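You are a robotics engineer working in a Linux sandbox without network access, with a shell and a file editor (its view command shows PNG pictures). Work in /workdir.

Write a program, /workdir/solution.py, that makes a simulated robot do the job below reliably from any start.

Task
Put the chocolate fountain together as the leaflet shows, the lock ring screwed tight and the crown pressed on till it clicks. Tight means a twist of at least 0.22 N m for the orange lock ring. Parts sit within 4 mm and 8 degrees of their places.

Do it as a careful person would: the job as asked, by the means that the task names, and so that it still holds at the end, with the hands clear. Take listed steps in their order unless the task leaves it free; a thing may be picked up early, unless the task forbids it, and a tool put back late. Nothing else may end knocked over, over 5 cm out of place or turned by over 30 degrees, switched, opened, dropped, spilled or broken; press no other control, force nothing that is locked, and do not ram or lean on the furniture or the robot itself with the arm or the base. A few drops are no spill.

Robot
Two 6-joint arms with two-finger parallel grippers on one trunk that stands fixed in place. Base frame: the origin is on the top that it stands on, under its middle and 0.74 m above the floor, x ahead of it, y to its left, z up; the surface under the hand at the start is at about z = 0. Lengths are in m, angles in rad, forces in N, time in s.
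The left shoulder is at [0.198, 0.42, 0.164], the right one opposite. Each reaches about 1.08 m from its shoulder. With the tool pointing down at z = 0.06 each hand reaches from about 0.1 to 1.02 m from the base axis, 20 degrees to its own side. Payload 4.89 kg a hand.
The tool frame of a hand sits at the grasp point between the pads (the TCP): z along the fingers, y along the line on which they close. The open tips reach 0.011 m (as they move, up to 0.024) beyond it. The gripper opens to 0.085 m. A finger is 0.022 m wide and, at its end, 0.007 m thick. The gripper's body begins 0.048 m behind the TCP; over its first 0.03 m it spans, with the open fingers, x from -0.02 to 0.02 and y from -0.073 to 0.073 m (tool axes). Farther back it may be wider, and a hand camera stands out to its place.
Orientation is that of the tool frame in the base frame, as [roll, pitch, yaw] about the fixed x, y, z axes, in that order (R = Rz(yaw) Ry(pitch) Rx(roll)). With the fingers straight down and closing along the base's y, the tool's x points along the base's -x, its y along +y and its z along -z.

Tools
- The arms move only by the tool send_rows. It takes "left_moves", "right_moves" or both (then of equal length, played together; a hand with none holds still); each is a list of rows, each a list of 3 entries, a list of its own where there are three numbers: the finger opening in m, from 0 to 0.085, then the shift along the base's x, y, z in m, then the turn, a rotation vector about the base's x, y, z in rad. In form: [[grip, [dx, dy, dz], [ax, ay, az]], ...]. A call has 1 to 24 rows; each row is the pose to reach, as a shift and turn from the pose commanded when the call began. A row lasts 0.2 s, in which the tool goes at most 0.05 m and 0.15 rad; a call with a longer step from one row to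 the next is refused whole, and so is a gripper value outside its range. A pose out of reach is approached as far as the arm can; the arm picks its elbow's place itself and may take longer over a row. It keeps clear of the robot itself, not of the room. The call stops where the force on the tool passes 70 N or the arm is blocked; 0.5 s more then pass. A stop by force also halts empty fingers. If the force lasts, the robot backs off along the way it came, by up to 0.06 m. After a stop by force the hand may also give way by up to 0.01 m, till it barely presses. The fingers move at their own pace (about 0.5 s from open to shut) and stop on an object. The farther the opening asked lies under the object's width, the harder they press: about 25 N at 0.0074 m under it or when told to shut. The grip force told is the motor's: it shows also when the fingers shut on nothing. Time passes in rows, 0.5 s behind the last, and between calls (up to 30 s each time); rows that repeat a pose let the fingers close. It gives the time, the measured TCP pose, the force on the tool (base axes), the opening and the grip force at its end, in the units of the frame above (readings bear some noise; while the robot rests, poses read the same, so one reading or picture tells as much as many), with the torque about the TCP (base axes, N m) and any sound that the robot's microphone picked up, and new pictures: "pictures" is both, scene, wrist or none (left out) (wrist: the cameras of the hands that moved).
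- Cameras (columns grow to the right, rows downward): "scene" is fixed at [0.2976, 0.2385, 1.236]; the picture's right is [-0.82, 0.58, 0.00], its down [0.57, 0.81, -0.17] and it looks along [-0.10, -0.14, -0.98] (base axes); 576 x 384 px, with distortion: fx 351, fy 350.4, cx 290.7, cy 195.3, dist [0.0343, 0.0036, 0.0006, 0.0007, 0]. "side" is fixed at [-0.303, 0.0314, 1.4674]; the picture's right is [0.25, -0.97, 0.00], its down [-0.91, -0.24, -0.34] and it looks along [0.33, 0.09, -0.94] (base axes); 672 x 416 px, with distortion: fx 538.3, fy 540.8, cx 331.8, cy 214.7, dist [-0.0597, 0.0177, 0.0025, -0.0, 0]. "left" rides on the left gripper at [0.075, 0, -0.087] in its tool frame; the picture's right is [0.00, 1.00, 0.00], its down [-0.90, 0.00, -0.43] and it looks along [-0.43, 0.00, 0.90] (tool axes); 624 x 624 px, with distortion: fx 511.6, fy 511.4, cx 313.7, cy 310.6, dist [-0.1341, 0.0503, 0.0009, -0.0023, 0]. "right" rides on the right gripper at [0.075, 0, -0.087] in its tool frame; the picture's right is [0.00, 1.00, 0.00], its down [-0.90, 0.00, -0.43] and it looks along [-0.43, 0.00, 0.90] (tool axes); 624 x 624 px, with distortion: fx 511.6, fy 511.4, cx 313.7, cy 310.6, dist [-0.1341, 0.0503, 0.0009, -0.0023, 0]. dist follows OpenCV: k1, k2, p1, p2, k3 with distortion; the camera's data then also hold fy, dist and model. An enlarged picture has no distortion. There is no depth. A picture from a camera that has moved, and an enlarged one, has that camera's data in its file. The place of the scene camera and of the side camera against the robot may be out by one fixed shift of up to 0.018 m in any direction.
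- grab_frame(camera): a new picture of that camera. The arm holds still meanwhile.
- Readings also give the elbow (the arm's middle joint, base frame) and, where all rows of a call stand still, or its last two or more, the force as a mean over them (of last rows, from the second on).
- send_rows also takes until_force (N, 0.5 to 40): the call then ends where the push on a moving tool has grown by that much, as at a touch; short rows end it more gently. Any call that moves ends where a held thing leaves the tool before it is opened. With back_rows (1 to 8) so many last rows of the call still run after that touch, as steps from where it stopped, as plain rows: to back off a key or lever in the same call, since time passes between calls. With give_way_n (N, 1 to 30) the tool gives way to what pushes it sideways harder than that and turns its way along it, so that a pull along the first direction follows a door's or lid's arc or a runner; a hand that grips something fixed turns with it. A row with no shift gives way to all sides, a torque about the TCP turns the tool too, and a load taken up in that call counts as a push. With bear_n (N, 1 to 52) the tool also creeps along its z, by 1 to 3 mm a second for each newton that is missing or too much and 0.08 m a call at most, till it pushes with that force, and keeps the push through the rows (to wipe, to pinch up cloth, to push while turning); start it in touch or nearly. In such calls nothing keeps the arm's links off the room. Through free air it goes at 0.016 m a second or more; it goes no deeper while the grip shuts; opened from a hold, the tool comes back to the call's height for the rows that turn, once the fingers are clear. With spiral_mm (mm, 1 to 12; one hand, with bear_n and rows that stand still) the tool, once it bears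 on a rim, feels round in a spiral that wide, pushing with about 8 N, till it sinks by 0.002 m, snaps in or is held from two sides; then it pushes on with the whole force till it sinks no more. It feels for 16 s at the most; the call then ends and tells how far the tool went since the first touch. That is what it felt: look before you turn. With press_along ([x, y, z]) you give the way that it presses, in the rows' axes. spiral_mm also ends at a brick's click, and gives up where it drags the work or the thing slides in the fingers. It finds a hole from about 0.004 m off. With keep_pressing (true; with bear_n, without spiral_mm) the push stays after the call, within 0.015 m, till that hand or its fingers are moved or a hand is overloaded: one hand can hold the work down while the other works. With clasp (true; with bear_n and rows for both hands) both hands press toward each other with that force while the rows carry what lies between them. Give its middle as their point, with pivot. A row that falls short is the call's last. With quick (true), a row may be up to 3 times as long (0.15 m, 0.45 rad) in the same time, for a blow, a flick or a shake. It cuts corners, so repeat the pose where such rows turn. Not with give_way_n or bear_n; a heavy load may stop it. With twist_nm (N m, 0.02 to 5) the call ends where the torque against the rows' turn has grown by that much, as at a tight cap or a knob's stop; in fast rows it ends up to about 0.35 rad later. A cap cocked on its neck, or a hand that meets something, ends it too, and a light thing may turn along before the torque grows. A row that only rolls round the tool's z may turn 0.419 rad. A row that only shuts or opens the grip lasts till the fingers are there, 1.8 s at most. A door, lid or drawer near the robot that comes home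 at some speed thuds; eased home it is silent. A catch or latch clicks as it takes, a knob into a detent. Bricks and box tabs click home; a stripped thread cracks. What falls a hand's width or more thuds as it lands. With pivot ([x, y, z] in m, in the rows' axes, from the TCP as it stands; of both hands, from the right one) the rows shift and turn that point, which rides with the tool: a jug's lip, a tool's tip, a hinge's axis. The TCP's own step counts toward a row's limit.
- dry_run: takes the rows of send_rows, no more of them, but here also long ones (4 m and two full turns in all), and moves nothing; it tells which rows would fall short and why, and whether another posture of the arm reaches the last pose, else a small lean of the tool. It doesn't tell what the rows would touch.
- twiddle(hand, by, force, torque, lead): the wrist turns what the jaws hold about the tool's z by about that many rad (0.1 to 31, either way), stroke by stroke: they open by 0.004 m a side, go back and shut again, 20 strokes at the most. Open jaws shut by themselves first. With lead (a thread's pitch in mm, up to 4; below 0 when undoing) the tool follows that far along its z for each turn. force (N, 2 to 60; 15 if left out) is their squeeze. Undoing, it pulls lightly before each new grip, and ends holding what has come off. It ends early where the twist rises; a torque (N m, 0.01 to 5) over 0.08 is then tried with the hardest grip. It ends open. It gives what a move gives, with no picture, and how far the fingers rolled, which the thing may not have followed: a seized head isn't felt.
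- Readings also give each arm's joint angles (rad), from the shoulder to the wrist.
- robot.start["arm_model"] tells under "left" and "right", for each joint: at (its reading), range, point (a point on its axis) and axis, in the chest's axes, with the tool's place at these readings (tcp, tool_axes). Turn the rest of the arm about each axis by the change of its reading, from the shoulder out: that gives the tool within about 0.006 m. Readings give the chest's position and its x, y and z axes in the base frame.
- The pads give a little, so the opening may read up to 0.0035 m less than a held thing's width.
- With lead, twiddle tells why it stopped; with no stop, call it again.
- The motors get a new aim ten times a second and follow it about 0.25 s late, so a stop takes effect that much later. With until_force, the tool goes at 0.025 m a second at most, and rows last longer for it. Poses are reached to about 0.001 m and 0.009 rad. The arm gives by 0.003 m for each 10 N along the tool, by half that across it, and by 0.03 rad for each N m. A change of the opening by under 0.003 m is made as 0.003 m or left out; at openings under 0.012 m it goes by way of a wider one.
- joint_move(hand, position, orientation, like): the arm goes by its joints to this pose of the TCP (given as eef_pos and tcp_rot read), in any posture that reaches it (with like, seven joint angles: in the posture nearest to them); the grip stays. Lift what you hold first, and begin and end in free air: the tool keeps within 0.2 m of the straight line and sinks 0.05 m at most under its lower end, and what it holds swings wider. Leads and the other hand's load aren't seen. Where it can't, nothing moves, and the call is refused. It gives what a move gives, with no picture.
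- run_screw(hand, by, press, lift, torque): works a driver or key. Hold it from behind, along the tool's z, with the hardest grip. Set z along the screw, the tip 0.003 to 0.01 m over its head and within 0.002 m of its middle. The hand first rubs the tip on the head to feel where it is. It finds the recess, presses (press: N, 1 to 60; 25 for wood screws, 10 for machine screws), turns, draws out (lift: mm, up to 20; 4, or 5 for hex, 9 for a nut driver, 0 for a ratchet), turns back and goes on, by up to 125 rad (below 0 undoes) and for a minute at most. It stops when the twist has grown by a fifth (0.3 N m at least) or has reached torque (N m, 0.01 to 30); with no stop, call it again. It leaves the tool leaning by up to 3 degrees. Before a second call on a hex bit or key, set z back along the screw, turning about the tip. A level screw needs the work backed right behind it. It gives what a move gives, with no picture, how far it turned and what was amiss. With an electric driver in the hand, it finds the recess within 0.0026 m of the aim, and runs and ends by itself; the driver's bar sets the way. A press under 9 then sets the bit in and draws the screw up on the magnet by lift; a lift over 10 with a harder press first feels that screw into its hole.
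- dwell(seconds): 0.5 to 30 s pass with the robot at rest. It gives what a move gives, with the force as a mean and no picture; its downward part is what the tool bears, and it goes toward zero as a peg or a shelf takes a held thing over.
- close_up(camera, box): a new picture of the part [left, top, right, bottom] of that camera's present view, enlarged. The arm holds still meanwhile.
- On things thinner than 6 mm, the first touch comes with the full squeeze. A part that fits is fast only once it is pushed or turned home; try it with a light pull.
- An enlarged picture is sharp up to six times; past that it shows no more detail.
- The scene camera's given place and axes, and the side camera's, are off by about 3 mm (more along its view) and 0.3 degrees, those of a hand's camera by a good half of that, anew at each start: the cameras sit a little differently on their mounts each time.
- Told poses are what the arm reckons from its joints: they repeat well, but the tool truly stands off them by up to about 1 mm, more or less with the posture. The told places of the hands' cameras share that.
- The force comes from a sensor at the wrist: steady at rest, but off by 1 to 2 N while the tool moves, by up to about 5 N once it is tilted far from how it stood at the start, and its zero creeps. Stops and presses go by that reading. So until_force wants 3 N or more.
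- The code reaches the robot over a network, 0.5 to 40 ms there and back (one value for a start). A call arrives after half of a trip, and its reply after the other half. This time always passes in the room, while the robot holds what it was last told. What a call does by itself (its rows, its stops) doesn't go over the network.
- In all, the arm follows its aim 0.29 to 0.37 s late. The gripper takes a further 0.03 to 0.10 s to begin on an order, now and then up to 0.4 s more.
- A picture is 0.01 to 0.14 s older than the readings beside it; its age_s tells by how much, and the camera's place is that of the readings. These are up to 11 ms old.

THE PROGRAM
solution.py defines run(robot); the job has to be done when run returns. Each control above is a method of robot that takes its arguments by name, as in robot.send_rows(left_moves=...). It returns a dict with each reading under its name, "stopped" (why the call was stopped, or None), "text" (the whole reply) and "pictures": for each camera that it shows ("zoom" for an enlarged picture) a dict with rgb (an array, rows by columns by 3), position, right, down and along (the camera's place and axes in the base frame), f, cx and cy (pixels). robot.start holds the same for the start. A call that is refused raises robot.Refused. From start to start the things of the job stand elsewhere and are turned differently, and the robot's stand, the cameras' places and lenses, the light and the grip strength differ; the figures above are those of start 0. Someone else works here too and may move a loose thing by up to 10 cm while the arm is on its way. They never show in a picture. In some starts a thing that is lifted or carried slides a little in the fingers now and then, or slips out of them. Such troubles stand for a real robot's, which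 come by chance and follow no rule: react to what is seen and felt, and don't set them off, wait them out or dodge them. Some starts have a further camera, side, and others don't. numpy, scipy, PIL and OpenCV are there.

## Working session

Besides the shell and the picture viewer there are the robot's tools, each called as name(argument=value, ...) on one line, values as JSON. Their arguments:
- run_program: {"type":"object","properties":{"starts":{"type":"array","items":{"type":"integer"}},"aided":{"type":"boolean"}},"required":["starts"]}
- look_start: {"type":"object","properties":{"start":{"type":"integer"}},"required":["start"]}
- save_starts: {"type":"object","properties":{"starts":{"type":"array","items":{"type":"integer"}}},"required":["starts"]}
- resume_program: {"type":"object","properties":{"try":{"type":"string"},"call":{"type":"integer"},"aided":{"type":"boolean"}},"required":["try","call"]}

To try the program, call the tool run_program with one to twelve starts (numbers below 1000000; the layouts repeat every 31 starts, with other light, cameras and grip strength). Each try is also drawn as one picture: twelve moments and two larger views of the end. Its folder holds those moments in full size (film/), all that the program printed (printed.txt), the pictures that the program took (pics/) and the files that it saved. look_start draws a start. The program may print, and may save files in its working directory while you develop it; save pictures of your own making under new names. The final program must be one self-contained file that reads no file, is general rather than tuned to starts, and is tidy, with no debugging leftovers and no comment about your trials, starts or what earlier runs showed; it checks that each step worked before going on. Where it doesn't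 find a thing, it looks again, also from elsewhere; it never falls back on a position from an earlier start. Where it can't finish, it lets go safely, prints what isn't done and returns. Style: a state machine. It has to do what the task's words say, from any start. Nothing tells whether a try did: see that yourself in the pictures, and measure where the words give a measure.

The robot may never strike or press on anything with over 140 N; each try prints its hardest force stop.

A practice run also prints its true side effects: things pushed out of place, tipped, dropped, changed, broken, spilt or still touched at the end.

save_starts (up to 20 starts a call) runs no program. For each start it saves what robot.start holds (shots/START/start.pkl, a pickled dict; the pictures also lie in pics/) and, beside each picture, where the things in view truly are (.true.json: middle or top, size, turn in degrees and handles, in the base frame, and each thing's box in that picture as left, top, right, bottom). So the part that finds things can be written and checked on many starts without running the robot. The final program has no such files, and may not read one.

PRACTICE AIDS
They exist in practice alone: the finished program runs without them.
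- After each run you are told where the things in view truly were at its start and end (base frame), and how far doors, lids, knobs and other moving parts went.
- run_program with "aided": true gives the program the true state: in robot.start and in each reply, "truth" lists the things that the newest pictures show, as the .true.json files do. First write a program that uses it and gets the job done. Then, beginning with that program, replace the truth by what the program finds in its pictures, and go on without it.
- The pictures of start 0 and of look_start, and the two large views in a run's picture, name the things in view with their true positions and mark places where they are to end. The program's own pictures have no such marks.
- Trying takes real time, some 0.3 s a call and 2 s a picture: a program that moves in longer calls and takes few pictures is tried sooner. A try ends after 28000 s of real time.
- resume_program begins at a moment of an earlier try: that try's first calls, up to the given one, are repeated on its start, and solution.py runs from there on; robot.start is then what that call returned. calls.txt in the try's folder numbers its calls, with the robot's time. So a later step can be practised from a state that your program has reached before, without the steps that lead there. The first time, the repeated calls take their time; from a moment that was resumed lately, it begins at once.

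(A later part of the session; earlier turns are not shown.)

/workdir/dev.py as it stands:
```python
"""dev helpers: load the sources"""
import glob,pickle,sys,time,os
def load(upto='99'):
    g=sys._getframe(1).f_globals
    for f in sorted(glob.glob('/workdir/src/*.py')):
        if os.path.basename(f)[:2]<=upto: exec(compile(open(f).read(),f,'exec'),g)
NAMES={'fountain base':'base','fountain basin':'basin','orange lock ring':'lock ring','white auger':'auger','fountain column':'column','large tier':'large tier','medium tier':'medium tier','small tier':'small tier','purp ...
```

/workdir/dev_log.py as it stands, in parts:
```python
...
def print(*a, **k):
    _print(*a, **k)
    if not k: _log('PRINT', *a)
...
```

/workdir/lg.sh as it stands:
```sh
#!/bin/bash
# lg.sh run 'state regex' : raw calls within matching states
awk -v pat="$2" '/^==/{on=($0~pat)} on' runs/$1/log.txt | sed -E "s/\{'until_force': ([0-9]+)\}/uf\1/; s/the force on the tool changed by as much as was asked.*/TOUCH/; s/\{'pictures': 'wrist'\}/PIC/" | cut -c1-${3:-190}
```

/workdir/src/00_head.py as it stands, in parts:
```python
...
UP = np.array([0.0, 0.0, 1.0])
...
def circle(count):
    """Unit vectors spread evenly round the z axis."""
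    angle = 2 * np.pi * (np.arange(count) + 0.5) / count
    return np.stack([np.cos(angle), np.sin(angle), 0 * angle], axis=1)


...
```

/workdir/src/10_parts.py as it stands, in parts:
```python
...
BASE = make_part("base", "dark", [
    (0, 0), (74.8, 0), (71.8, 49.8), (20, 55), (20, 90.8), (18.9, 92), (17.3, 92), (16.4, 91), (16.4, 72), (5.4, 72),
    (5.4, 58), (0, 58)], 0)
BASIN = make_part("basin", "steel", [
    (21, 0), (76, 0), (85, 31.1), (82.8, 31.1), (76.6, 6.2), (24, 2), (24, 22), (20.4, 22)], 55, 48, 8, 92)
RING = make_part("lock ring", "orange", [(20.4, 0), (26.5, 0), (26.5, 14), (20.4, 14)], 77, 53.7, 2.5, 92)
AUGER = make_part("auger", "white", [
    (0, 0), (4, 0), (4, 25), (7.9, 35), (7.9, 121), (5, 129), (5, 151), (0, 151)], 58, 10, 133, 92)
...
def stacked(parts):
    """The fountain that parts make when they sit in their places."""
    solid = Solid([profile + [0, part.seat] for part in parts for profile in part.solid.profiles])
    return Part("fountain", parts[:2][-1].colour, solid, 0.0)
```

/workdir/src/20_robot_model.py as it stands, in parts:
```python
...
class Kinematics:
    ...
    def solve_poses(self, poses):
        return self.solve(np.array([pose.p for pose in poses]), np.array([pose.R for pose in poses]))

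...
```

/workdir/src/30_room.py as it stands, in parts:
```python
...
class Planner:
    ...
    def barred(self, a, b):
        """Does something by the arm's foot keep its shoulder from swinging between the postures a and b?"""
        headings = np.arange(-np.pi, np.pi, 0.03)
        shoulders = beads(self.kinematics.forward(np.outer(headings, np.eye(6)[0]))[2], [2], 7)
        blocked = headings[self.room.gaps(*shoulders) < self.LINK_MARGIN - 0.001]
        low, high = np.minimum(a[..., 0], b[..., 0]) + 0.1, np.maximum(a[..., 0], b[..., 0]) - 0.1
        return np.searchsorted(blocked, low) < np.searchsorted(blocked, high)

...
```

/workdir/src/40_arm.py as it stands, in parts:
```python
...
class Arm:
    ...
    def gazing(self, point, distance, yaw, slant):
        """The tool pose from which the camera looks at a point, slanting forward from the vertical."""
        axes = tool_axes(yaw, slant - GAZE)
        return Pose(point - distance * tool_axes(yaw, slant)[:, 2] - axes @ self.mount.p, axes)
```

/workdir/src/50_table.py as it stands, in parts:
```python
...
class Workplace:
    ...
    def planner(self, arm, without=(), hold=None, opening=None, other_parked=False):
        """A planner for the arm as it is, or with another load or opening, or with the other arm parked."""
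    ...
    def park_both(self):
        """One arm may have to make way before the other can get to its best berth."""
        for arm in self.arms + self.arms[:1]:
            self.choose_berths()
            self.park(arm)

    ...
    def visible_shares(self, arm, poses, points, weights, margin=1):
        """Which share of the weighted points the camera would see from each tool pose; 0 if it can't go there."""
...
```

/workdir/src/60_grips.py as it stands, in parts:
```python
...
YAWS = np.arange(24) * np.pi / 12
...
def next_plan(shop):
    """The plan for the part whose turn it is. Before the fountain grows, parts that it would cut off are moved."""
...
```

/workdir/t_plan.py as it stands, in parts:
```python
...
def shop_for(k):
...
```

View /workdir/m.png

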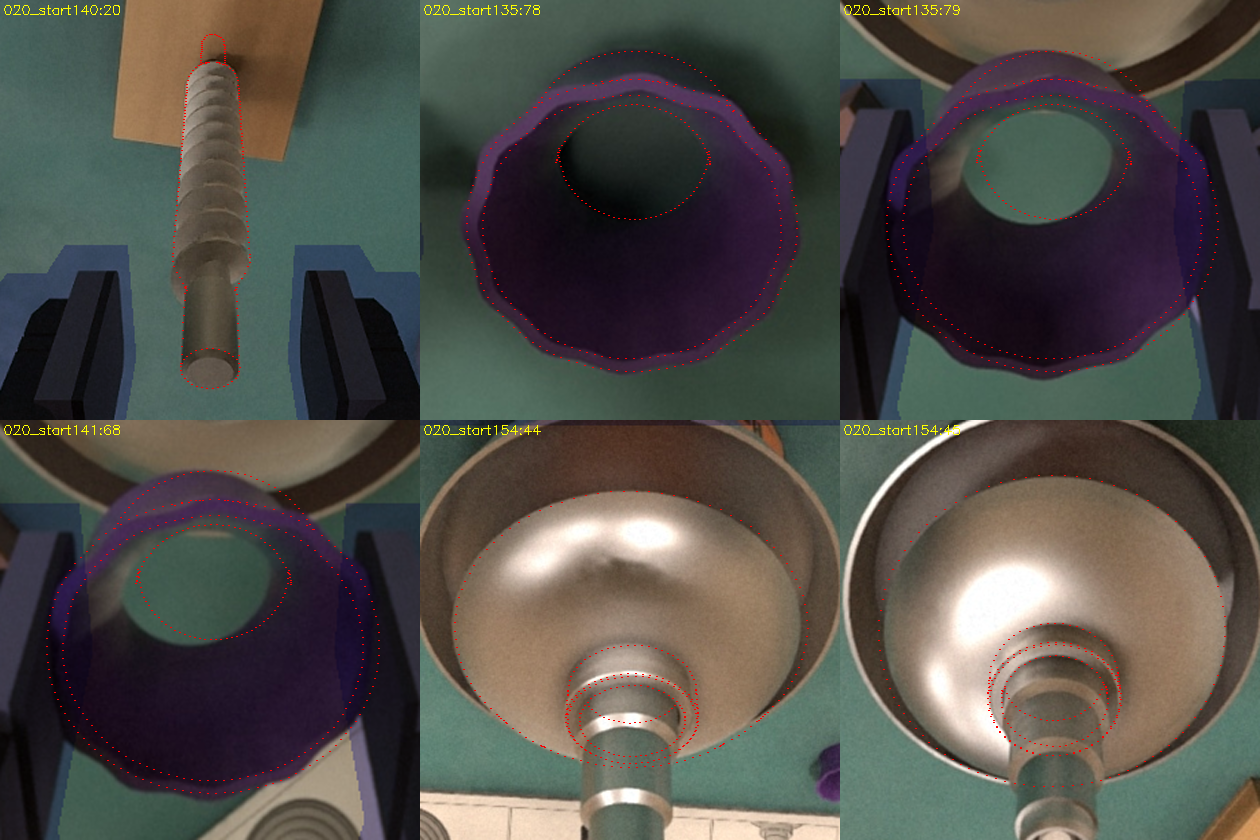

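```bash
cd /workdir && cat > t_c.py <<'E'
from t_plan import *
w=shop_for(0)
for p in (BASIN,RING,AUGER): del w.places[p]; w.fitted.append(p)
w.park_both(); arm=w.arms[1]; print(np.degrees(arm.joints).round(), np.degrees(w.arms[0].joints).round())
plan=next_plan(w); print(plan.arm.name)
fountain, place = stacked(w.fitted), w.places[BASE]
middle = place.p + max(fountain.solid.height - 0.06, 0.07) * UP
rings = [[arm.gazing(middle, distance + fountain.solid.height - middle[2], yaw, slant) for yaw in YAWS] for distance, slant in ((0.19, 0.35), (0.28, 0.2))]
for r in rings:
    print(w.visible_shares(arm, r, middle + 0.04 * circle(8), np.ones(8)).round(1)); q=arm.kinematics.solve_poses(r); print(np.degrees(q[:,0]).round(), w.planner(arm).barred(arm.joints,q))
E
OMP_NUM_THREADS=1 python3 t_c.py; ./lg.sh 020_start124 'survey' | tail -5 | cut -c1-330; grep -n 'fit#' runs/020_start26/log.txt | tail -3 | cut -c1-170; grep places runs/020_start26/log.txt | tail -1
```

```text
[-50.  -9.  89.  80.  90.  -0.] [-50.  -9.  89.  80.  90.  -0.]
right
[0. 0. 0. 0. 1. 1. 1. 1. 1. 1. 1. 1. 1. 1. 0. 1. 0. 0. 0. 0. 0. 0. 0. 0.]
[63. 63. 62. 61. 61. 60. 59. 58. 58. 58. 57. 58. 58. 58. 59. 60. nan 61.
 62. 63. 63. 64. 64. 64.] [False False False False False False False False False False False False
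 False False False False False False False False False False False False]
[1. 1. 0. 0. 0. 0. 0. 0. 0. 0. 0. 0. 0. 0. 0. 0. 0. 1. 1. 0. 0. 0. 0. 0.]
[60. 60. 60. 60. 61. 61. 61. 61. 61. 62. 62. 62. 61. 61. 61. 61. nan 60.
 60. 60. 60. 60. 60. 60.] [False False False False False False False False False False False False
 False False False False False False False False False False False False]
  12 t=47.0  l14 [85,[-135.4,-252.7,-165.1]]  -> [76.1,-131.2,291.2] [-3.14,0.232,0.004] F[-1.2,0.0,0.3] M[-0.01,-0.17,0.02] w0.0851 g0.0  
  13 t=47.9  l1 [85,[0.0,0.0,0.0]] PIC -> [76.1,-131.1,291.2] [-3.14,0.232,0.004] F[-1.1,0.1,0.4] M[-0.04,-0.17,0.02] w0.0851 g0.1  
   fit#0 <genexpr> column e=0.93 c=0.32 d=0.43 p=[  29.9 -129.6    0. ] moved=[3.2 1.1 0. ] lean=0.3 true_err [ 1.6 -1.4  0. ] tilt 0
   fit#1 <genexpr> column e=0.90 c=0.32 d=0.43 p=[  31.8 -129.5    5.9] moved=[ 5.1  1.2 -0.1] lean=0.3 true_err [ 4.1 -1.4  5.9] tilt 0
   places {'lock ring': [83, 573, 0], 'basin': [267, 377, 0], 'large tier': [230, -29, 0], 'medium tier': [408, -199, 0], 'auger': [412, 6, 6], 'base': [234, 162, 0], 'small tier': [137, -25
176:   fit#33 measure_fitted column e=0.84 c=0.28 d=0.63 p=[231.7 148.9  72.5] moved=[-0.  -0.4  0.5] lean=0.2 true_err [ 0.5 -0.   0.5] tilt 0
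182:   fit#34 <genexpr> large tier e=0.75 c=0.91 d=0.21 p=[173.2 -24.6  -0. ] moved=[-0.2 -2.2 -0. ] lean=0.0 true_err [ 0.2 -0.6 -0. ] tilt 0
187:   fit#35 <genexpr> large tier e=0.16 c=0.10 d=0.22 p=[161.1 -25.5   0. ] moved=[-12.1  -0.9   0. ] lean=0.0 true_err [ 38.1 -14.5   0. ] tilt 0
   places {'medium tier': [388, -231, 0], 'base': [232, 149, 0], 'crown': [481, 18, 0], 'small tier': [222, -228, 0], 'large tier': [123, -10, 0]} leaflet (array([0.56, 0.12, 0.  ]), array([0.99, 0.1 ])) bounds [[-1.0, -0.72], [0.78, 0.89]]
```

View /workdir/runs/020_start26/film.png

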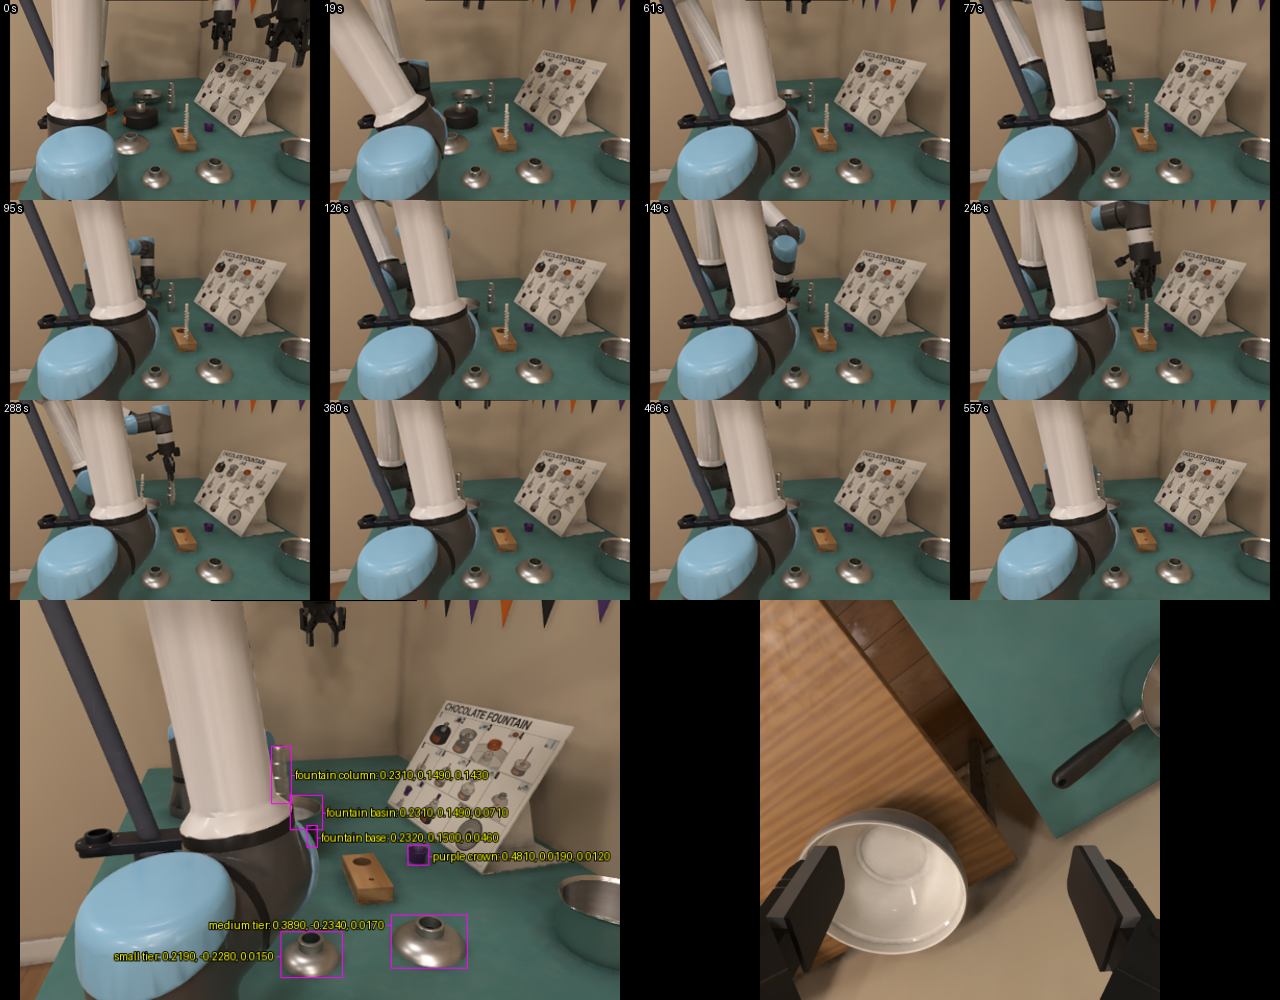

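```bash
cd /workdir; wc -l src/*.py; cat src/00_head.py src/10_parts.py
```

```text
  112 src/00_head.py
  157 src/10_parts.py
  233 src/15_vision.py
  146 src/20_robot_model.py
  145 src/30_room.py
  184 src/40_arm.py
  219 src/50_table.py
   82 src/55_search.py
  197 src/60_grips.py
   94 src/70_measure.py
  348 src/80_assembly.py
 1917 total
"""Puts the chocolate fountain together as its leaflet shows.

The hand cameras find the parts and measure them by fitting their outlines. A model of both arms and of the
room chooses grips and paths. Force, sound and a further look check each step. The job itself is the state
machine `Assembly` at the end of this file. Lengths are in m and angles in rad, unless marked as mm.
"""
from collections import Counter
from copy import copy
from dataclasses import dataclass, field, replace
from functools import cached_property
from itertools import islice, zip_longest

import cv2
import numpy as np
from scipy.spatial.transform import Rotation, Slerp

MM = 0.001
UP = np.array([0.0, 0.0, 1.0])


# ---------------------------------------------------------------------------------------------------- geometry

def length(v):
    return np.linalg.norm(v, axis=-1)


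def unit(v):
    return v / np.maximum(length(v), 1e-12)[..., None]


def dot(a, b):
    return np.sum(a * b, axis=-1)


def flat(v):
    """A point or a direction without its height."""
    return np.array([v[0], v[1], 0.0])


def turn(rotvec):
    return Rotation.from_rotvec(rotvec).as_matrix()


def rotvec_of(matrix):
    return Rotation.from_matrix(matrix).as_rotvec()


def circle(count):
    """Unit vectors spread evenly round the z axis."""
    angle = 2 * np.pi * (np.arange(count) + 0.5) / count
    return np.stack([np.cos(angle), np.sin(angle), 0 * angle], axis=1)


def square(reach, pitch):
    """A level grid of points round the origin."""
    steps = np.arange(pitch / 2 - reach, reach, pitch)
    return np.array([(x, y, 0.0) for x in steps for y in steps])


def segment_distance(points, starts, ends):
    """Distances (..., points, segments) from points (..., points, 3) to segments (..., segments, 3)."""
    run = (ends - starts)[..., None, :, :]
    offset = points[..., :, None, :] - starts[..., None, :, :]
    share = np.clip(dot(offset, run) / (dot(run, run) + 1e-12), 0, 1)
    return length(offset - share[..., None] * run)


@dataclass
class Pose:
    """A place p with axes R (as columns)."""
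    p: np.ndarray
    R: np.ndarray = field(default_factory=lambda: np.eye(3))

    @staticmethod
    def along(p, axis):
        """The pose at p whose z lies along the axis."""
        hinge = np.cross(UP, axis)
        angle = np.arctan2(length(hinge), axis[2])
        return Pose(np.array(p, float), turn(angle * (unit(hinge) if length(hinge) > 1e-9 else np.eye(3)[0])))

    @property
    def axis(self):
        return self.R[:, 2]

    @property
    def lean(self):
        return float(np.arccos(np.clip(self.R[2, 2], -1, 1)))

    def outward(self, local):
        return self.p + np.asarray(local) @ self.R.T

    def inward(self, points):
        return (np.asarray(points) - self.p) @ self.R

    def carry(self, local):
        """Where a pose given in this one's axes is."""
        return Pose(self.outward(local.p), self.R @ local.R)

    def relate(self, other):
        """Another pose in this one's axes."""
        return Pose(self.inward(other.p), self.R.T @ other.R)

    def shifted(self, shift):
        return Pose(self.p + shift, self.R)

    def raised(self, height):
        return self.shifted(height * UP)


def tool_axes(yaw, tilt=0.0):
    """Fingers down, the camera trailing behind the heading. A negative tilt brings it over the fingertips."""
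    return turn(yaw * UP) @ turn([0.0, -tilt, 0.0]) @ np.diag([-1.0, 1.0, -1.0])


# --------------------------------------------------------------------------------------------------- the parts

class Solid:
    """A solid of revolution round z. Each profile is a closed, anticlockwise row of (radius, height) in m."""

    GRAIN = 0.2 * MM
    CREASE = np.cos(np.radians(24))

    def __init__(self, profiles):
        self.profiles = profiles
        self.corners = np.vstack(profiles)
        self.runs = np.vstack([np.roll(profile, -1, axis=0) - profile for profile in profiles])
        self.normals = unit(self.runs[:, ::-1] * [1, -1])
        runs_before = np.vstack([profile - np.roll(profile, 1, axis=0) for profile in profiles])
        self.normals_before = unit(runs_before[:, ::-1] * [1, -1])
        self.radius, self.height = self.corners.max(axis=0)
        self.raster = np.zeros((int(self.height / self.GRAIN) + 4, int(self.radius / self.GRAIN) + 4), np.uint8)
        for profile in profiles:
            cv2.fillPoly(self.raster, [np.round(profile / self.GRAIN + [0, 1]).astype(np.int32)], 1)

    @property
    def slender(self):
        return self.height > 2 * self.radius

    @cached_property
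    def steps(self):
        """Radii and heights of a few cylinders, standing on its foot, that cover it."""
        levels = np.array([0, 0.25, 0.45, 0.6, 1]) * self.height
        radii = [np.flatnonzero(self.raster[int(level / self.GRAIN):].any(axis=0)).max() * self.GRAIN for level in levels[:-1]]
        return list(dict(zip(radii, levels[1:])).items())

    def lying(self, heading):
        """Its pose when it lies on the table with its middle over the origin and its top toward the heading."""
        dips = np.radians(np.arange(0, 10, 0.1))
        offsets = self.corners - [0, 0.45 * self.height]
        heights = (offsets @ [np.cos(dips), np.sin(dips)]).max(axis=0)
        dip = dips[heights.argmin()]
        axis = np.cos(dip) * heading - np.sin(dip) * UP
        return Pose.along(heights.min() * UP - 0.45 * self.height * axis, axis)

    def blocks(self, eye, points):
        """Does the solid lie between the eye and each of the points? All are in the solid's own axes."""
        middle = self.height / 2 * UP
        ball = np.hypot(self.radius, self.height / 2)
        rays = unit(eye - points)
        nearest = dot(middle - points, rays)
        first = np.maximum(nearest - ball, 0.0)
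        steps = np.minimum(first[:, None] + np.arange(0, 2 * ball, 0.8 * MM), length(eye - points)[:, None])
        x, y, z = (points[:, [i]] + steps * rays[:, [i]] for i in range(3))
        rows = np.clip(z / self.GRAIN + 1.5, 0, self.raster.shape[0] - 1).astype(int)
        columns = np.minimum(np.hypot(x, y) / self.GRAIN + 0.5, self.raster.shape[1] - 1).astype(int)
        return self.raster[rows, columns].any(axis=1)

    def _round_samples(self, eye, spots, count):
        """Points round the circles through (radius, height) spots: the spots' indices and the outward ways."""
        counts = (count * np.sqrt(spots[:, 0] / 0.02)).astype(int) // 2 * 2
        facing = turn(np.arctan2(eye[1], eye[0]) * UP)
        return np.repeat(np.arange(len(spots)), counts), np.vstack([circle(n) for n in counts]) @ facing.T

    @staticmethod
    def _in_space(pairs, outward):
        return pairs[:, :1] * outward + pairs[:, 1:] * UP

    def outline(self, eye, count):
        """Points and tangents of the edges that show from the eye, about count of them round a 20 mm circle."""
        index, outward = self._round_samples(eye, self.corners, count)
        points = self._in_space(self.corners[index], outward)
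        after, before = (self._in_space(normals[index], outward) for normals in (self.normals, self.normals_before))
        lit = [dot(normal, eye - points) > 0 for normal in (after, before)]
        shows = (lit[0] != lit[1]) | (lit[0] & (dot(after, before) < self.CREASE))
        creases = points[shows], np.cross(UP, outward[shows]), unit(after + before)[shows]

        counts = np.round(length(self.runs) * count / 0.126).astype(int) * (np.abs(self.normals[:, 0]) > 0.3)
        index = np.repeat(np.arange(len(counts)), counts)
        share = np.concatenate([(np.arange(n) + 0.5) / max(n, 1) for n in counts])
        spots = self.corners[index] + share[:, None] * self.runs[index]
        slope = self.normals[index, 1] / self.normals[index, 0]
        cosine = (spots[:, 0] - slope * (eye[2] - spots[:, 1])) / (length(eye[:2]) + 1e-9)
        grazed = np.tile(np.flatnonzero(np.abs(cosine) < 0.97), 2)
        angle = np.arctan2(eye[1], eye[0]) + np.arccos(cosine[grazed]) * np.repeat([1, -1], len(grazed) // 2)
        outward = np.stack([np.cos(angle), np.sin(angle), 0 * angle], axis=1)
        limbs = [self._in_space(pairs, outward)
                 for pairs in (spots[grazed], unit(self.runs)[index[grazed]], self.normals[index[grazed]])]

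        points, tangents, normals = (np.vstack(both) for both in zip(creases, limbs))
        free = ~self.blocks(eye, points + 0.5 * MM * normals)
        return points[free], tangents[free]

    def surface(self, eye):
        """Points on the faces that show from the eye."""
        counts = np.round(length(self.runs) / (5 * MM) + 0.15).astype(int)
        face = np.repeat(np.arange(len(counts)), counts)
        share = np.concatenate([(np.arange(n) + 0.5) / max(n, 1) for n in counts])
        spots = self.corners[face] + share[:, None] * self.runs[face]
        index, outward = self._round_samples(eye, spots, 14)
        points, normals = (self._in_space(pairs[index], outward) for pairs in (spots, self.normals[face]))
        facing = dot(normals, unit(eye - points)) > 0.35
        return points[facing][~self.blocks(eye, (points + 0.5 * MM * normals)[facing])]


@dataclass(eq=False)
class Part:
    """A part of the fountain. Heights are counted from its own foot, except for seat."""
    name: str
    colour: str
    solid: Solid
    seat: float                 # the height of its foot above the table once it is fitted
    grip_width: float = 0.0
    grip_low: float = 0.0       # the fingertips go down to here
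    mouth: float = 0.0          # the height of its foot above the table when it first meets the fountain

    @property
    def floors(self):
        """The heights at which it can stand when loose."""
        return {"auger": [BLOCK_FLOOR], "column": [0.0, BLOCK_FLOOR]}.get(self.name, [0.0])


def make_part(name, colour, profile, *sizes):
    """A part from figures in mm."""
    return Part(name, colour, Solid([np.array(profile, float) * MM]), *(size * MM for size in sizes))


def tier_profile(bore, skirt, top):
    """A collar with a domed skirt round it."""
    collar, dome = bore + 4.7, top - 14
    curve = [(collar + (skirt - collar) * share, dome * (1 - share ** 2.7)) for share in np.linspace(1, 0, 9)]
    lining = [(r - 1.5, z - 1.5) for r, z in curve[-2:0:-1]] + [(skirt - 2, 0)]
    return curve + [(collar, top - 0.6), (collar - 0.6, top), (bore, top), (bore, top - 16.5)] + lining


BASE = make_part("base", "dark", [
    (0, 0), (74.8, 0), (71.8, 49.8), (20, 55), (20, 90.8), (18.9, 92), (17.3, 92), (16.4, 91), (16.4, 72), (5.4, 72),
    (5.4, 58), (0, 58)], 0)
BASIN = make_part("basin", "steel", [
    (21, 0), (76, 0), (85, 31.1), (82.8, 31.1), (76.6, 6.2), (24, 2), (24, 22), (20.4, 22)], 55, 48, 8, 92)
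RING = make_part("lock ring", "orange", [(20.4, 0), (26.5, 0), (26.5, 14), (20.4, 14)], 77, 53.7, 2.5, 92)
AUGER = make_part("auger", "white", [
    (0, 0), (4, 0), (4, 25), (7.9, 35), (7.9, 121), (5, 129), (5, 151), (0, 151)], 58, 10, 133, 92)
COLUMN = make_part("column", "steel", [
    (8.5, 0), (15.8, 0), (16, 20), (21, 20), (21, 48), (18, 51), (18, 80), (15, 83), (15, 108), (12, 111), (12, 132),
    (10.8, 132.3), (10, 142), (8.5, 142)], 72, 23.5, 112, 209)
LARGE_TIER = make_part("large tier", "steel", tier_profile(18.3, 65.8, 36), 103.3, 45.6, 24, 214)
MEDIUM_TIER = make_part("medium tier", "steel", tier_profile(15.3, 52.9, 33), 138, 39.6, 21, 214)
SMALL_TIER = make_part("small tier", "steel", tier_profile(12.3, 40.8, 30), 169, 33.6, 18, 214)
CROWN = make_part("crown", "purple", [
    (11, 0), (15.9, 0), (15.6, 11), (20.4, 24), (18.4, 24), (12.6, 12), (10.9, 8)], 204, 41.3, 3, 214)

BLOCK_FLOOR = 6 * MM        # the floor of the drying block's holes
LEAFLET_ORDER = [BASE, BASIN, RING, AUGER, COLUMN, LARGE_TIER, MEDIUM_TIER, SMALL_TIER, CROWN]


def stacked(parts):
    """The fountain that parts make when they sit in their places."""
    solid = Solid([profile + [0, part.seat] for part in parts for profile in part.solid.profiles])
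    return Part("fountain", parts[:2][-1].colour, solid, 0.0)
```

```bash
cd /workdir; cat src/15_vision.py
```

```text
# ------------------------------------------------------------------------------------------------------ seeing

class Lens:
    def __init__(self, picture):
        self.focal = np.array([picture["f"], picture.get("fy", picture["f"])])
        self.centre = np.array([picture["cx"], picture["cy"]])
        self.distortion = np.array(picture.get("dist", np.zeros(5)), float)
        self.shape = picture["rgb"].shape[:2]

    def project(self, points):
        """The pixels (column, row) of points in the camera's axes."""
        x, y = np.moveaxis(np.clip(points[..., :2] / np.maximum(points[..., 2:], 1e-6), -1.3, 1.3), -1, 0)
        k1, k2, p1, p2, k3 = self.distortion
        r2 = x * x + y * y
        stretch = 1 + r2 * (k1 + r2 * (k2 + r2 * k3))
        bent = [x * stretch + 2 * p1 * x * y + p2 * (r2 + 2 * x * x), y * stretch + 2 * p2 * x * y + p1 * (r2 + 2 * y * y)]
        return np.stack(bent, axis=-1) * self.focal + self.centre

    def rays(self, pixels):
        """Directions, in the camera's axes, that these pixels look along."""
        rays = np.ones((len(pixels), 3))
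        rays[:, :2] = 0
        for _ in range(8):
            rays[:, :2] += (pixels - self.project(rays)) / self.focal
        return unit(rays)


def nearest(pixels, shape):
    """The rows and columns of the nearest pixels; beyond the picture's border, those at the border."""
    return tuple(np.clip(pixels[..., 1 - i] + 0.5, 0, shape[i] - 1).astype(int) for i in (0, 1))


def pick(image, pixels):
    return image[nearest(pixels, image.shape)]


def colour_masks(rgb):
    """Which pixels have which colour. The green table serves as the reference for the camera's tint."""
    light = np.log(cv2.GaussianBlur(rgb.astype(np.float32), (0, 0), 1.2) + 6)
    red, blue = light[..., 0] - light[..., 1], light[..., 2] - light[..., 1]
    table = (red < -0.11) & (blue < 0.02) & (blue > red - 0.02)
    level = light[..., 1] - (np.median(light[table][:, 1]) if table.sum() > 500 else 4.5)
    orange = (red > 0.55) & (blue < -0.3)
    purple = (blue > 0.3) & (red > -0.1)
    plain = ~(table | orange | purple)
    return {"table": table & (level > -1.0), "orange": orange, "purple": purple, "dark": plain & (level < -0.1),
            "steel": plain & (level > -0.45), "white": plain & (level > -0.1) & (red < 0.3) & (blue > -0.36)}


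@dataclass
class Match:
    """Where a solid was seen, and which share of its edges and of its faces looked as they should."""
    pose: Pose
    edges: float = 0.0
    colour: float = 0.0
    doubt: float = np.inf       # how far its place may be off

    @property
    def merit(self):
        return self.edges + 0.5 * self.colour


class View:
    """A picture, the pose of its camera, and the mask of those pixels that the robot does not hide."""

    WAYS = 8
    EDGE = 0.03

    def __init__(self, lens, camera, rgb, clear):
        self.lens, self.camera, self.rgb, self.clear = lens, camera, rgb, clear
        self.colours = colour_masks(rgb)
        self.light = cv2.GaussianBlur(np.log(rgb.astype(np.float32) + 20), (0, 0), 0.8)

    def project(self, points):
        return self.lens.project(self.camera.inward(points))

    def pixel_size(self, point):
        return length(point - self.camera.p) / self.lens.focal[0]

    @cached_property
    def reduced(self):
        """The same view with a third of the pixels each way."""
        rgb, hidden = (cv2.resize(image, None, fx=1 / 3, fy=1 / 3, interpolation=cv2.INTER_AREA)
                       for image in (self.rgb, 255 * (~self.clear).astype(np.uint8)))
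        (f, fy), (cx, cy) = self.lens.focal / 3, (self.lens.centre - 1) / 3
        lens = Lens({"rgb": rgb, "f": f, "fy": fy, "cx": cx, "cy": cy, "dist": self.lens.distortion})
        return View(lens, self.camera, rgb, hidden == 0)

    @cached_property
    def edge_maps(self):
        """For each way that an edge may face: near 1 close to such an edge, near 0 on plain or busy ground."""
        by_column, by_row = (cv2.Sobel(self.light, cv2.CV_32F, *order, scale=1 / 8) for order in ((1, 0), (0, 1)))
        angles = np.pi * np.arange(self.WAYS, dtype=np.float32) / self.WAYS
        slopes = np.array([length(by_column * np.cos(a) + by_row * np.sin(a)) for a in angles])
        edges = np.clip((slopes - 1.6 * np.roll(slopes, self.WAYS // 2, axis=0) - 0.01) / (1.5 * self.EDGE), 0, 1)
        spread = np.array([cv2.dilate(edge, np.ones((3, 3))) for edge in edges])
        return (spread - 0.6 * np.roll(spread, self.WAYS // 2, axis=0)) * self.clear

    def _outline(self, solid, pose, spacing):
        """Edge points, some pixels apart, and the ways across them in the picture."""
        count = np.clip(0.126 / (spacing * self.pixel_size(pose.p)), 16, 480 / spacing)
        points, tangents = solid.outline(pose.inward(self.camera.p), count)
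        points = pose.outward(points)
        along = unit(self.project(points + 0.2 * MM * tangents @ pose.R.T) - self.project(points))
        return points, along[:, ::-1] * [-1, 1]

    def search(self, solid, colour, pose, shifts):
        """The best match of the solid at this pose, moved by one of the shifts."""
        points, across = self._outline(solid, pose, 10)
        ways = np.round(np.arctan2(across[:, 1], across[:, 0]) * self.WAYS / np.pi).astype(int) % self.WAYS
        pixels = self.project(points + shifts[:, None])
        rows, columns = nearest(pixels, self.clear.shape)
        edges = self._share(self.edge_maps[ways, rows, columns], self.clear[rows, columns])
        best = np.argsort(-edges)[:12]
        colours = self._colour_contrast(solid, colour, pose, points, shifts[best])
        choice = np.argmax(edges[best] + 0.5 * colours)
        return Match(pose.shifted(shifts[best[choice]]), edges[best[choice]], colours[choice])

    @staticmethod
    def _share(good, shown):
        """The good share of what shows. It counts for less where little shows."""
        return (good * shown).sum(axis=-1) / np.maximum(shown.sum(axis=-1), 0.35 * shown.shape[-1] + 1)

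    def _colour_contrast(self, solid, colour, pose, outline, shifts):
        """The share of the solid's faces that has the colour, less the share of its surroundings that has it."""
        faces = self.project(pose.outward(solid.surface(pose.inward(self.camera.p))) + shifts[:, None])
        hull = cv2.convexHull(self.project(outline).astype(np.float32))[:, 0]
        hull = np.vstack([hull, hull[:1]])
        gone = np.r_[0, np.cumsum(length(np.diff(hull, axis=0)))]
        rim = np.column_stack([np.interp(np.arange(40) * gone[-1] / 40, gone, side) for side in hull.T])
        rim += 6 * unit(np.roll(rim, -1, axis=0) - np.roll(rim, 1, axis=0))[:, ::-1] * [1, -1]
        around = rim + (self.project(pose.p + shifts) - self.project(pose.p))[:, None]
        inside, outside = (self._share(pick(self.colours[colour], pixels), pick(self.clear, pixels))
                           for pixels in (faces, around))
        return inside - outside

    def _edge_offsets(self, pixels, across, reach):
        """How far the nearest clear edge lies from each pixel, and how clear it is (0 to 1)."""
        steps = np.arange(-reach - 1, reach + 1.1, 0.5)
        lines = (pixels[:, None] + steps[:, None] * across[:, None]).astype(np.float32)
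        light = cv2.remap(self.light, lines, None, cv2.INTER_LINEAR, borderMode=cv2.BORDER_REPLICATE)
        slope = length(light[:, 2:] - light[:, :-2])
        before, here, after = slope[:, :-2], slope[:, 1:-1], slope[:, 2:]
        merit = np.sqrt(here) * ((here >= before) & (here > after)) * np.exp(-(steps[2:-2] / reach) ** 2)
        best = np.arange(len(pixels)), merit.argmax(axis=1)
        vertex = 0.25 * (after - before)[best] / np.maximum((2 * here - before - after)[best], 1e-6)
        strength = np.clip(here[best] / self.EDGE - 0.6, 0, 1) * (merit[best] > 0)
        return steps[2:-2][best[1]] + np.clip(vertex, -0.25, 0.25), strength

    def fit(self, solid, colour, pose, shifts, turns=(), pivot=0.0):
        """Lay the solid's outline on the picture's edges.

        The solid is free to move along the shifts, and to turn by the turns about the point of its axis at the
        height pivot. The length of each of these vectors tells how much is to be expected.
        """
        shifts, turns = np.reshape(shifts, (-1, 3)), np.reshape(turns, (-1, 3))
        gone = np.zeros(len(shifts) + len(turns))
        for reach in (5, 4, 3, 2, 2, 2):
            points, across = self._outline(solid, pose, 4)
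            pixels = self.project(points)
            shown = pick(self.clear, pixels)
            if shown.sum() < 20:
                return Match(pose)
            offsets, strength = self._edge_offsets(pixels, across, reach)
            hinge = pose.outward(pivot * UP)
            motions = [shift + 0 * points for shift in shifts] + [np.cross(axis, points - hinge) for axis in turns]
            effects = np.stack([dot(self.project(points + 0.01 * m) - pixels, across) * 100 for m in motions], axis=1)
            step = 0 * gone
            for _ in range(4):
                misses = offsets - effects @ step
                weights = 0.3 * shown * strength / (1 + (misses / (0.3 * reach)) ** 2)
                firmness = effects.T @ (weights[:, None] * effects) + np.eye(len(gone))
                step = np.linalg.solve(firmness, effects.T @ (weights * offsets) - gone)
            gone += step
            spin = turn(step[len(shifts):] @ turns)
            pose = Pose(hinge + spin @ (pose.p - hinge) + step[:len(shifts)] @ shifts, spin @ pose.R)
        spread = shifts.T @ np.linalg.inv(firmness)[:len(shifts), :len(shifts)] @ shifts
        return Match(pose, self._share(strength * (np.abs(misses) < 1), shown),
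                     self._colour_contrast(solid, colour, pose, points, np.zeros((1, 3)))[0], np.sqrt(np.trace(spread)))

    def scan(self, part, rest, cells):
        """Matches, the best first, of a part that rests on one of the table's cells as it does at the origin."""
        mark = rest.outward(0.8 * part.solid.height * UP)
        reach = int(0.7 * min(part.solid.radius, 0.03) / self.pixel_size(cells.mean(axis=0) + mark)) + 5
        coloured = cv2.blur((self.colours[part.colour] & self.clear).astype(np.float32), (2 * reach + 1,) * 2) > 0.1
        cells = cells[pick(coloured & self.clear, self.project(cells + mark))]
        tiles = np.round(cells / 0.06)
        matches = []
        for tile in np.unique(tiles, axis=0):
            inside = cells[np.all(tiles == tile, axis=1)]
            middle = inside.mean(axis=0)
            shifts = (inside[:, None] - middle + square(0.005, 0.0025)).reshape(-1, 3)
            matches.append(self.search(part.solid, part.colour, rest.shifted(middle), shifts))
        return sorted(matches, key=lambda match: -match.merit)

    def scan_lying(self, part, cells):
        """Matches, the best first, of a slender part that lies on one of the table's cells."""
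        solid, coloured = part.solid, self.colours[part.colour] & self.clear
        middles = cells + 0.8 * solid.radius * UP
        middles = middles[pick(coloured, self.project(middles))]
        streaks = []
        for heading in circle(72)[:36] if len(middles) else ():
            line = middles[:, None] + np.linspace(-0.42, 0.42, 7)[:, None] * solid.height * heading
            on, left, right = (pick(coloured, self.project(line + side * np.cross(UP, heading))).mean(axis=1)
                               for side in (0, solid.radius + 0.008, -solid.radius - 0.008))
            merits = on - np.maximum(left, right)
            streaks.append((merits.max(), flat(middles[merits.argmax()]), heading))
        streaks.sort(key=lambda streak: -streak[0])
        matches = [self.search(solid, part.colour, solid.lying(way).shifted(middle), square(0.024, 0.002))
                   for merit, middle, heading in streaks[:8] if merit > 0.5 for way in (heading, -heading)]
        return sorted(matches, key=lambda match: -match.merit)

    def locate(self, solid, colour, poses, shifts, turns=(), pivot=0.0, reach=0.012):
        """Search round the poses along the first two of the shifts, then fit the best match."""
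        coarse = self.reduced if self.pixel_size(poses[0].p) < 0.8 * MM else self
        steps = square(reach, 1.3 * coarse.pixel_size(poses[0].p))[:, :2] @ unit(np.array(shifts[:2]))
        match = max((coarse.search(solid, colour, pose, steps) for pose in poses), key=lambda match: match.merit)
        for view in (coarse, self):
            match = view.fit(solid, colour, match.pose, shifts, turns, pivot)
        return match

    def locate_resting(self, part, pose):
        """A loose part, which stands or lies at about this pose."""
        if pose.lean > 1:
            heading = unit(flat(pose.axis))
            middle = flat(pose.outward(0.45 * part.solid.height * UP))
            poses = [part.solid.lying(turn(angle * UP) @ heading).shifted(middle) for angle in np.arange(-3, 4) * 0.025]
            return self.locate(part.solid, part.colour, poses, np.diag([3, 3, 0.3]) * MM, [0.03 * UP])
        shifts, turns = np.diag([3, 3, 0.2]) * MM, 0.005 * np.eye(3)[:2] if part.solid.slender else ()
        return max((self.locate(part.solid, part.colour, [Pose(flat(pose.p) + floor * UP)], shifts, turns)
                    for floor in part.floors), key=lambda match: match.merit)
```

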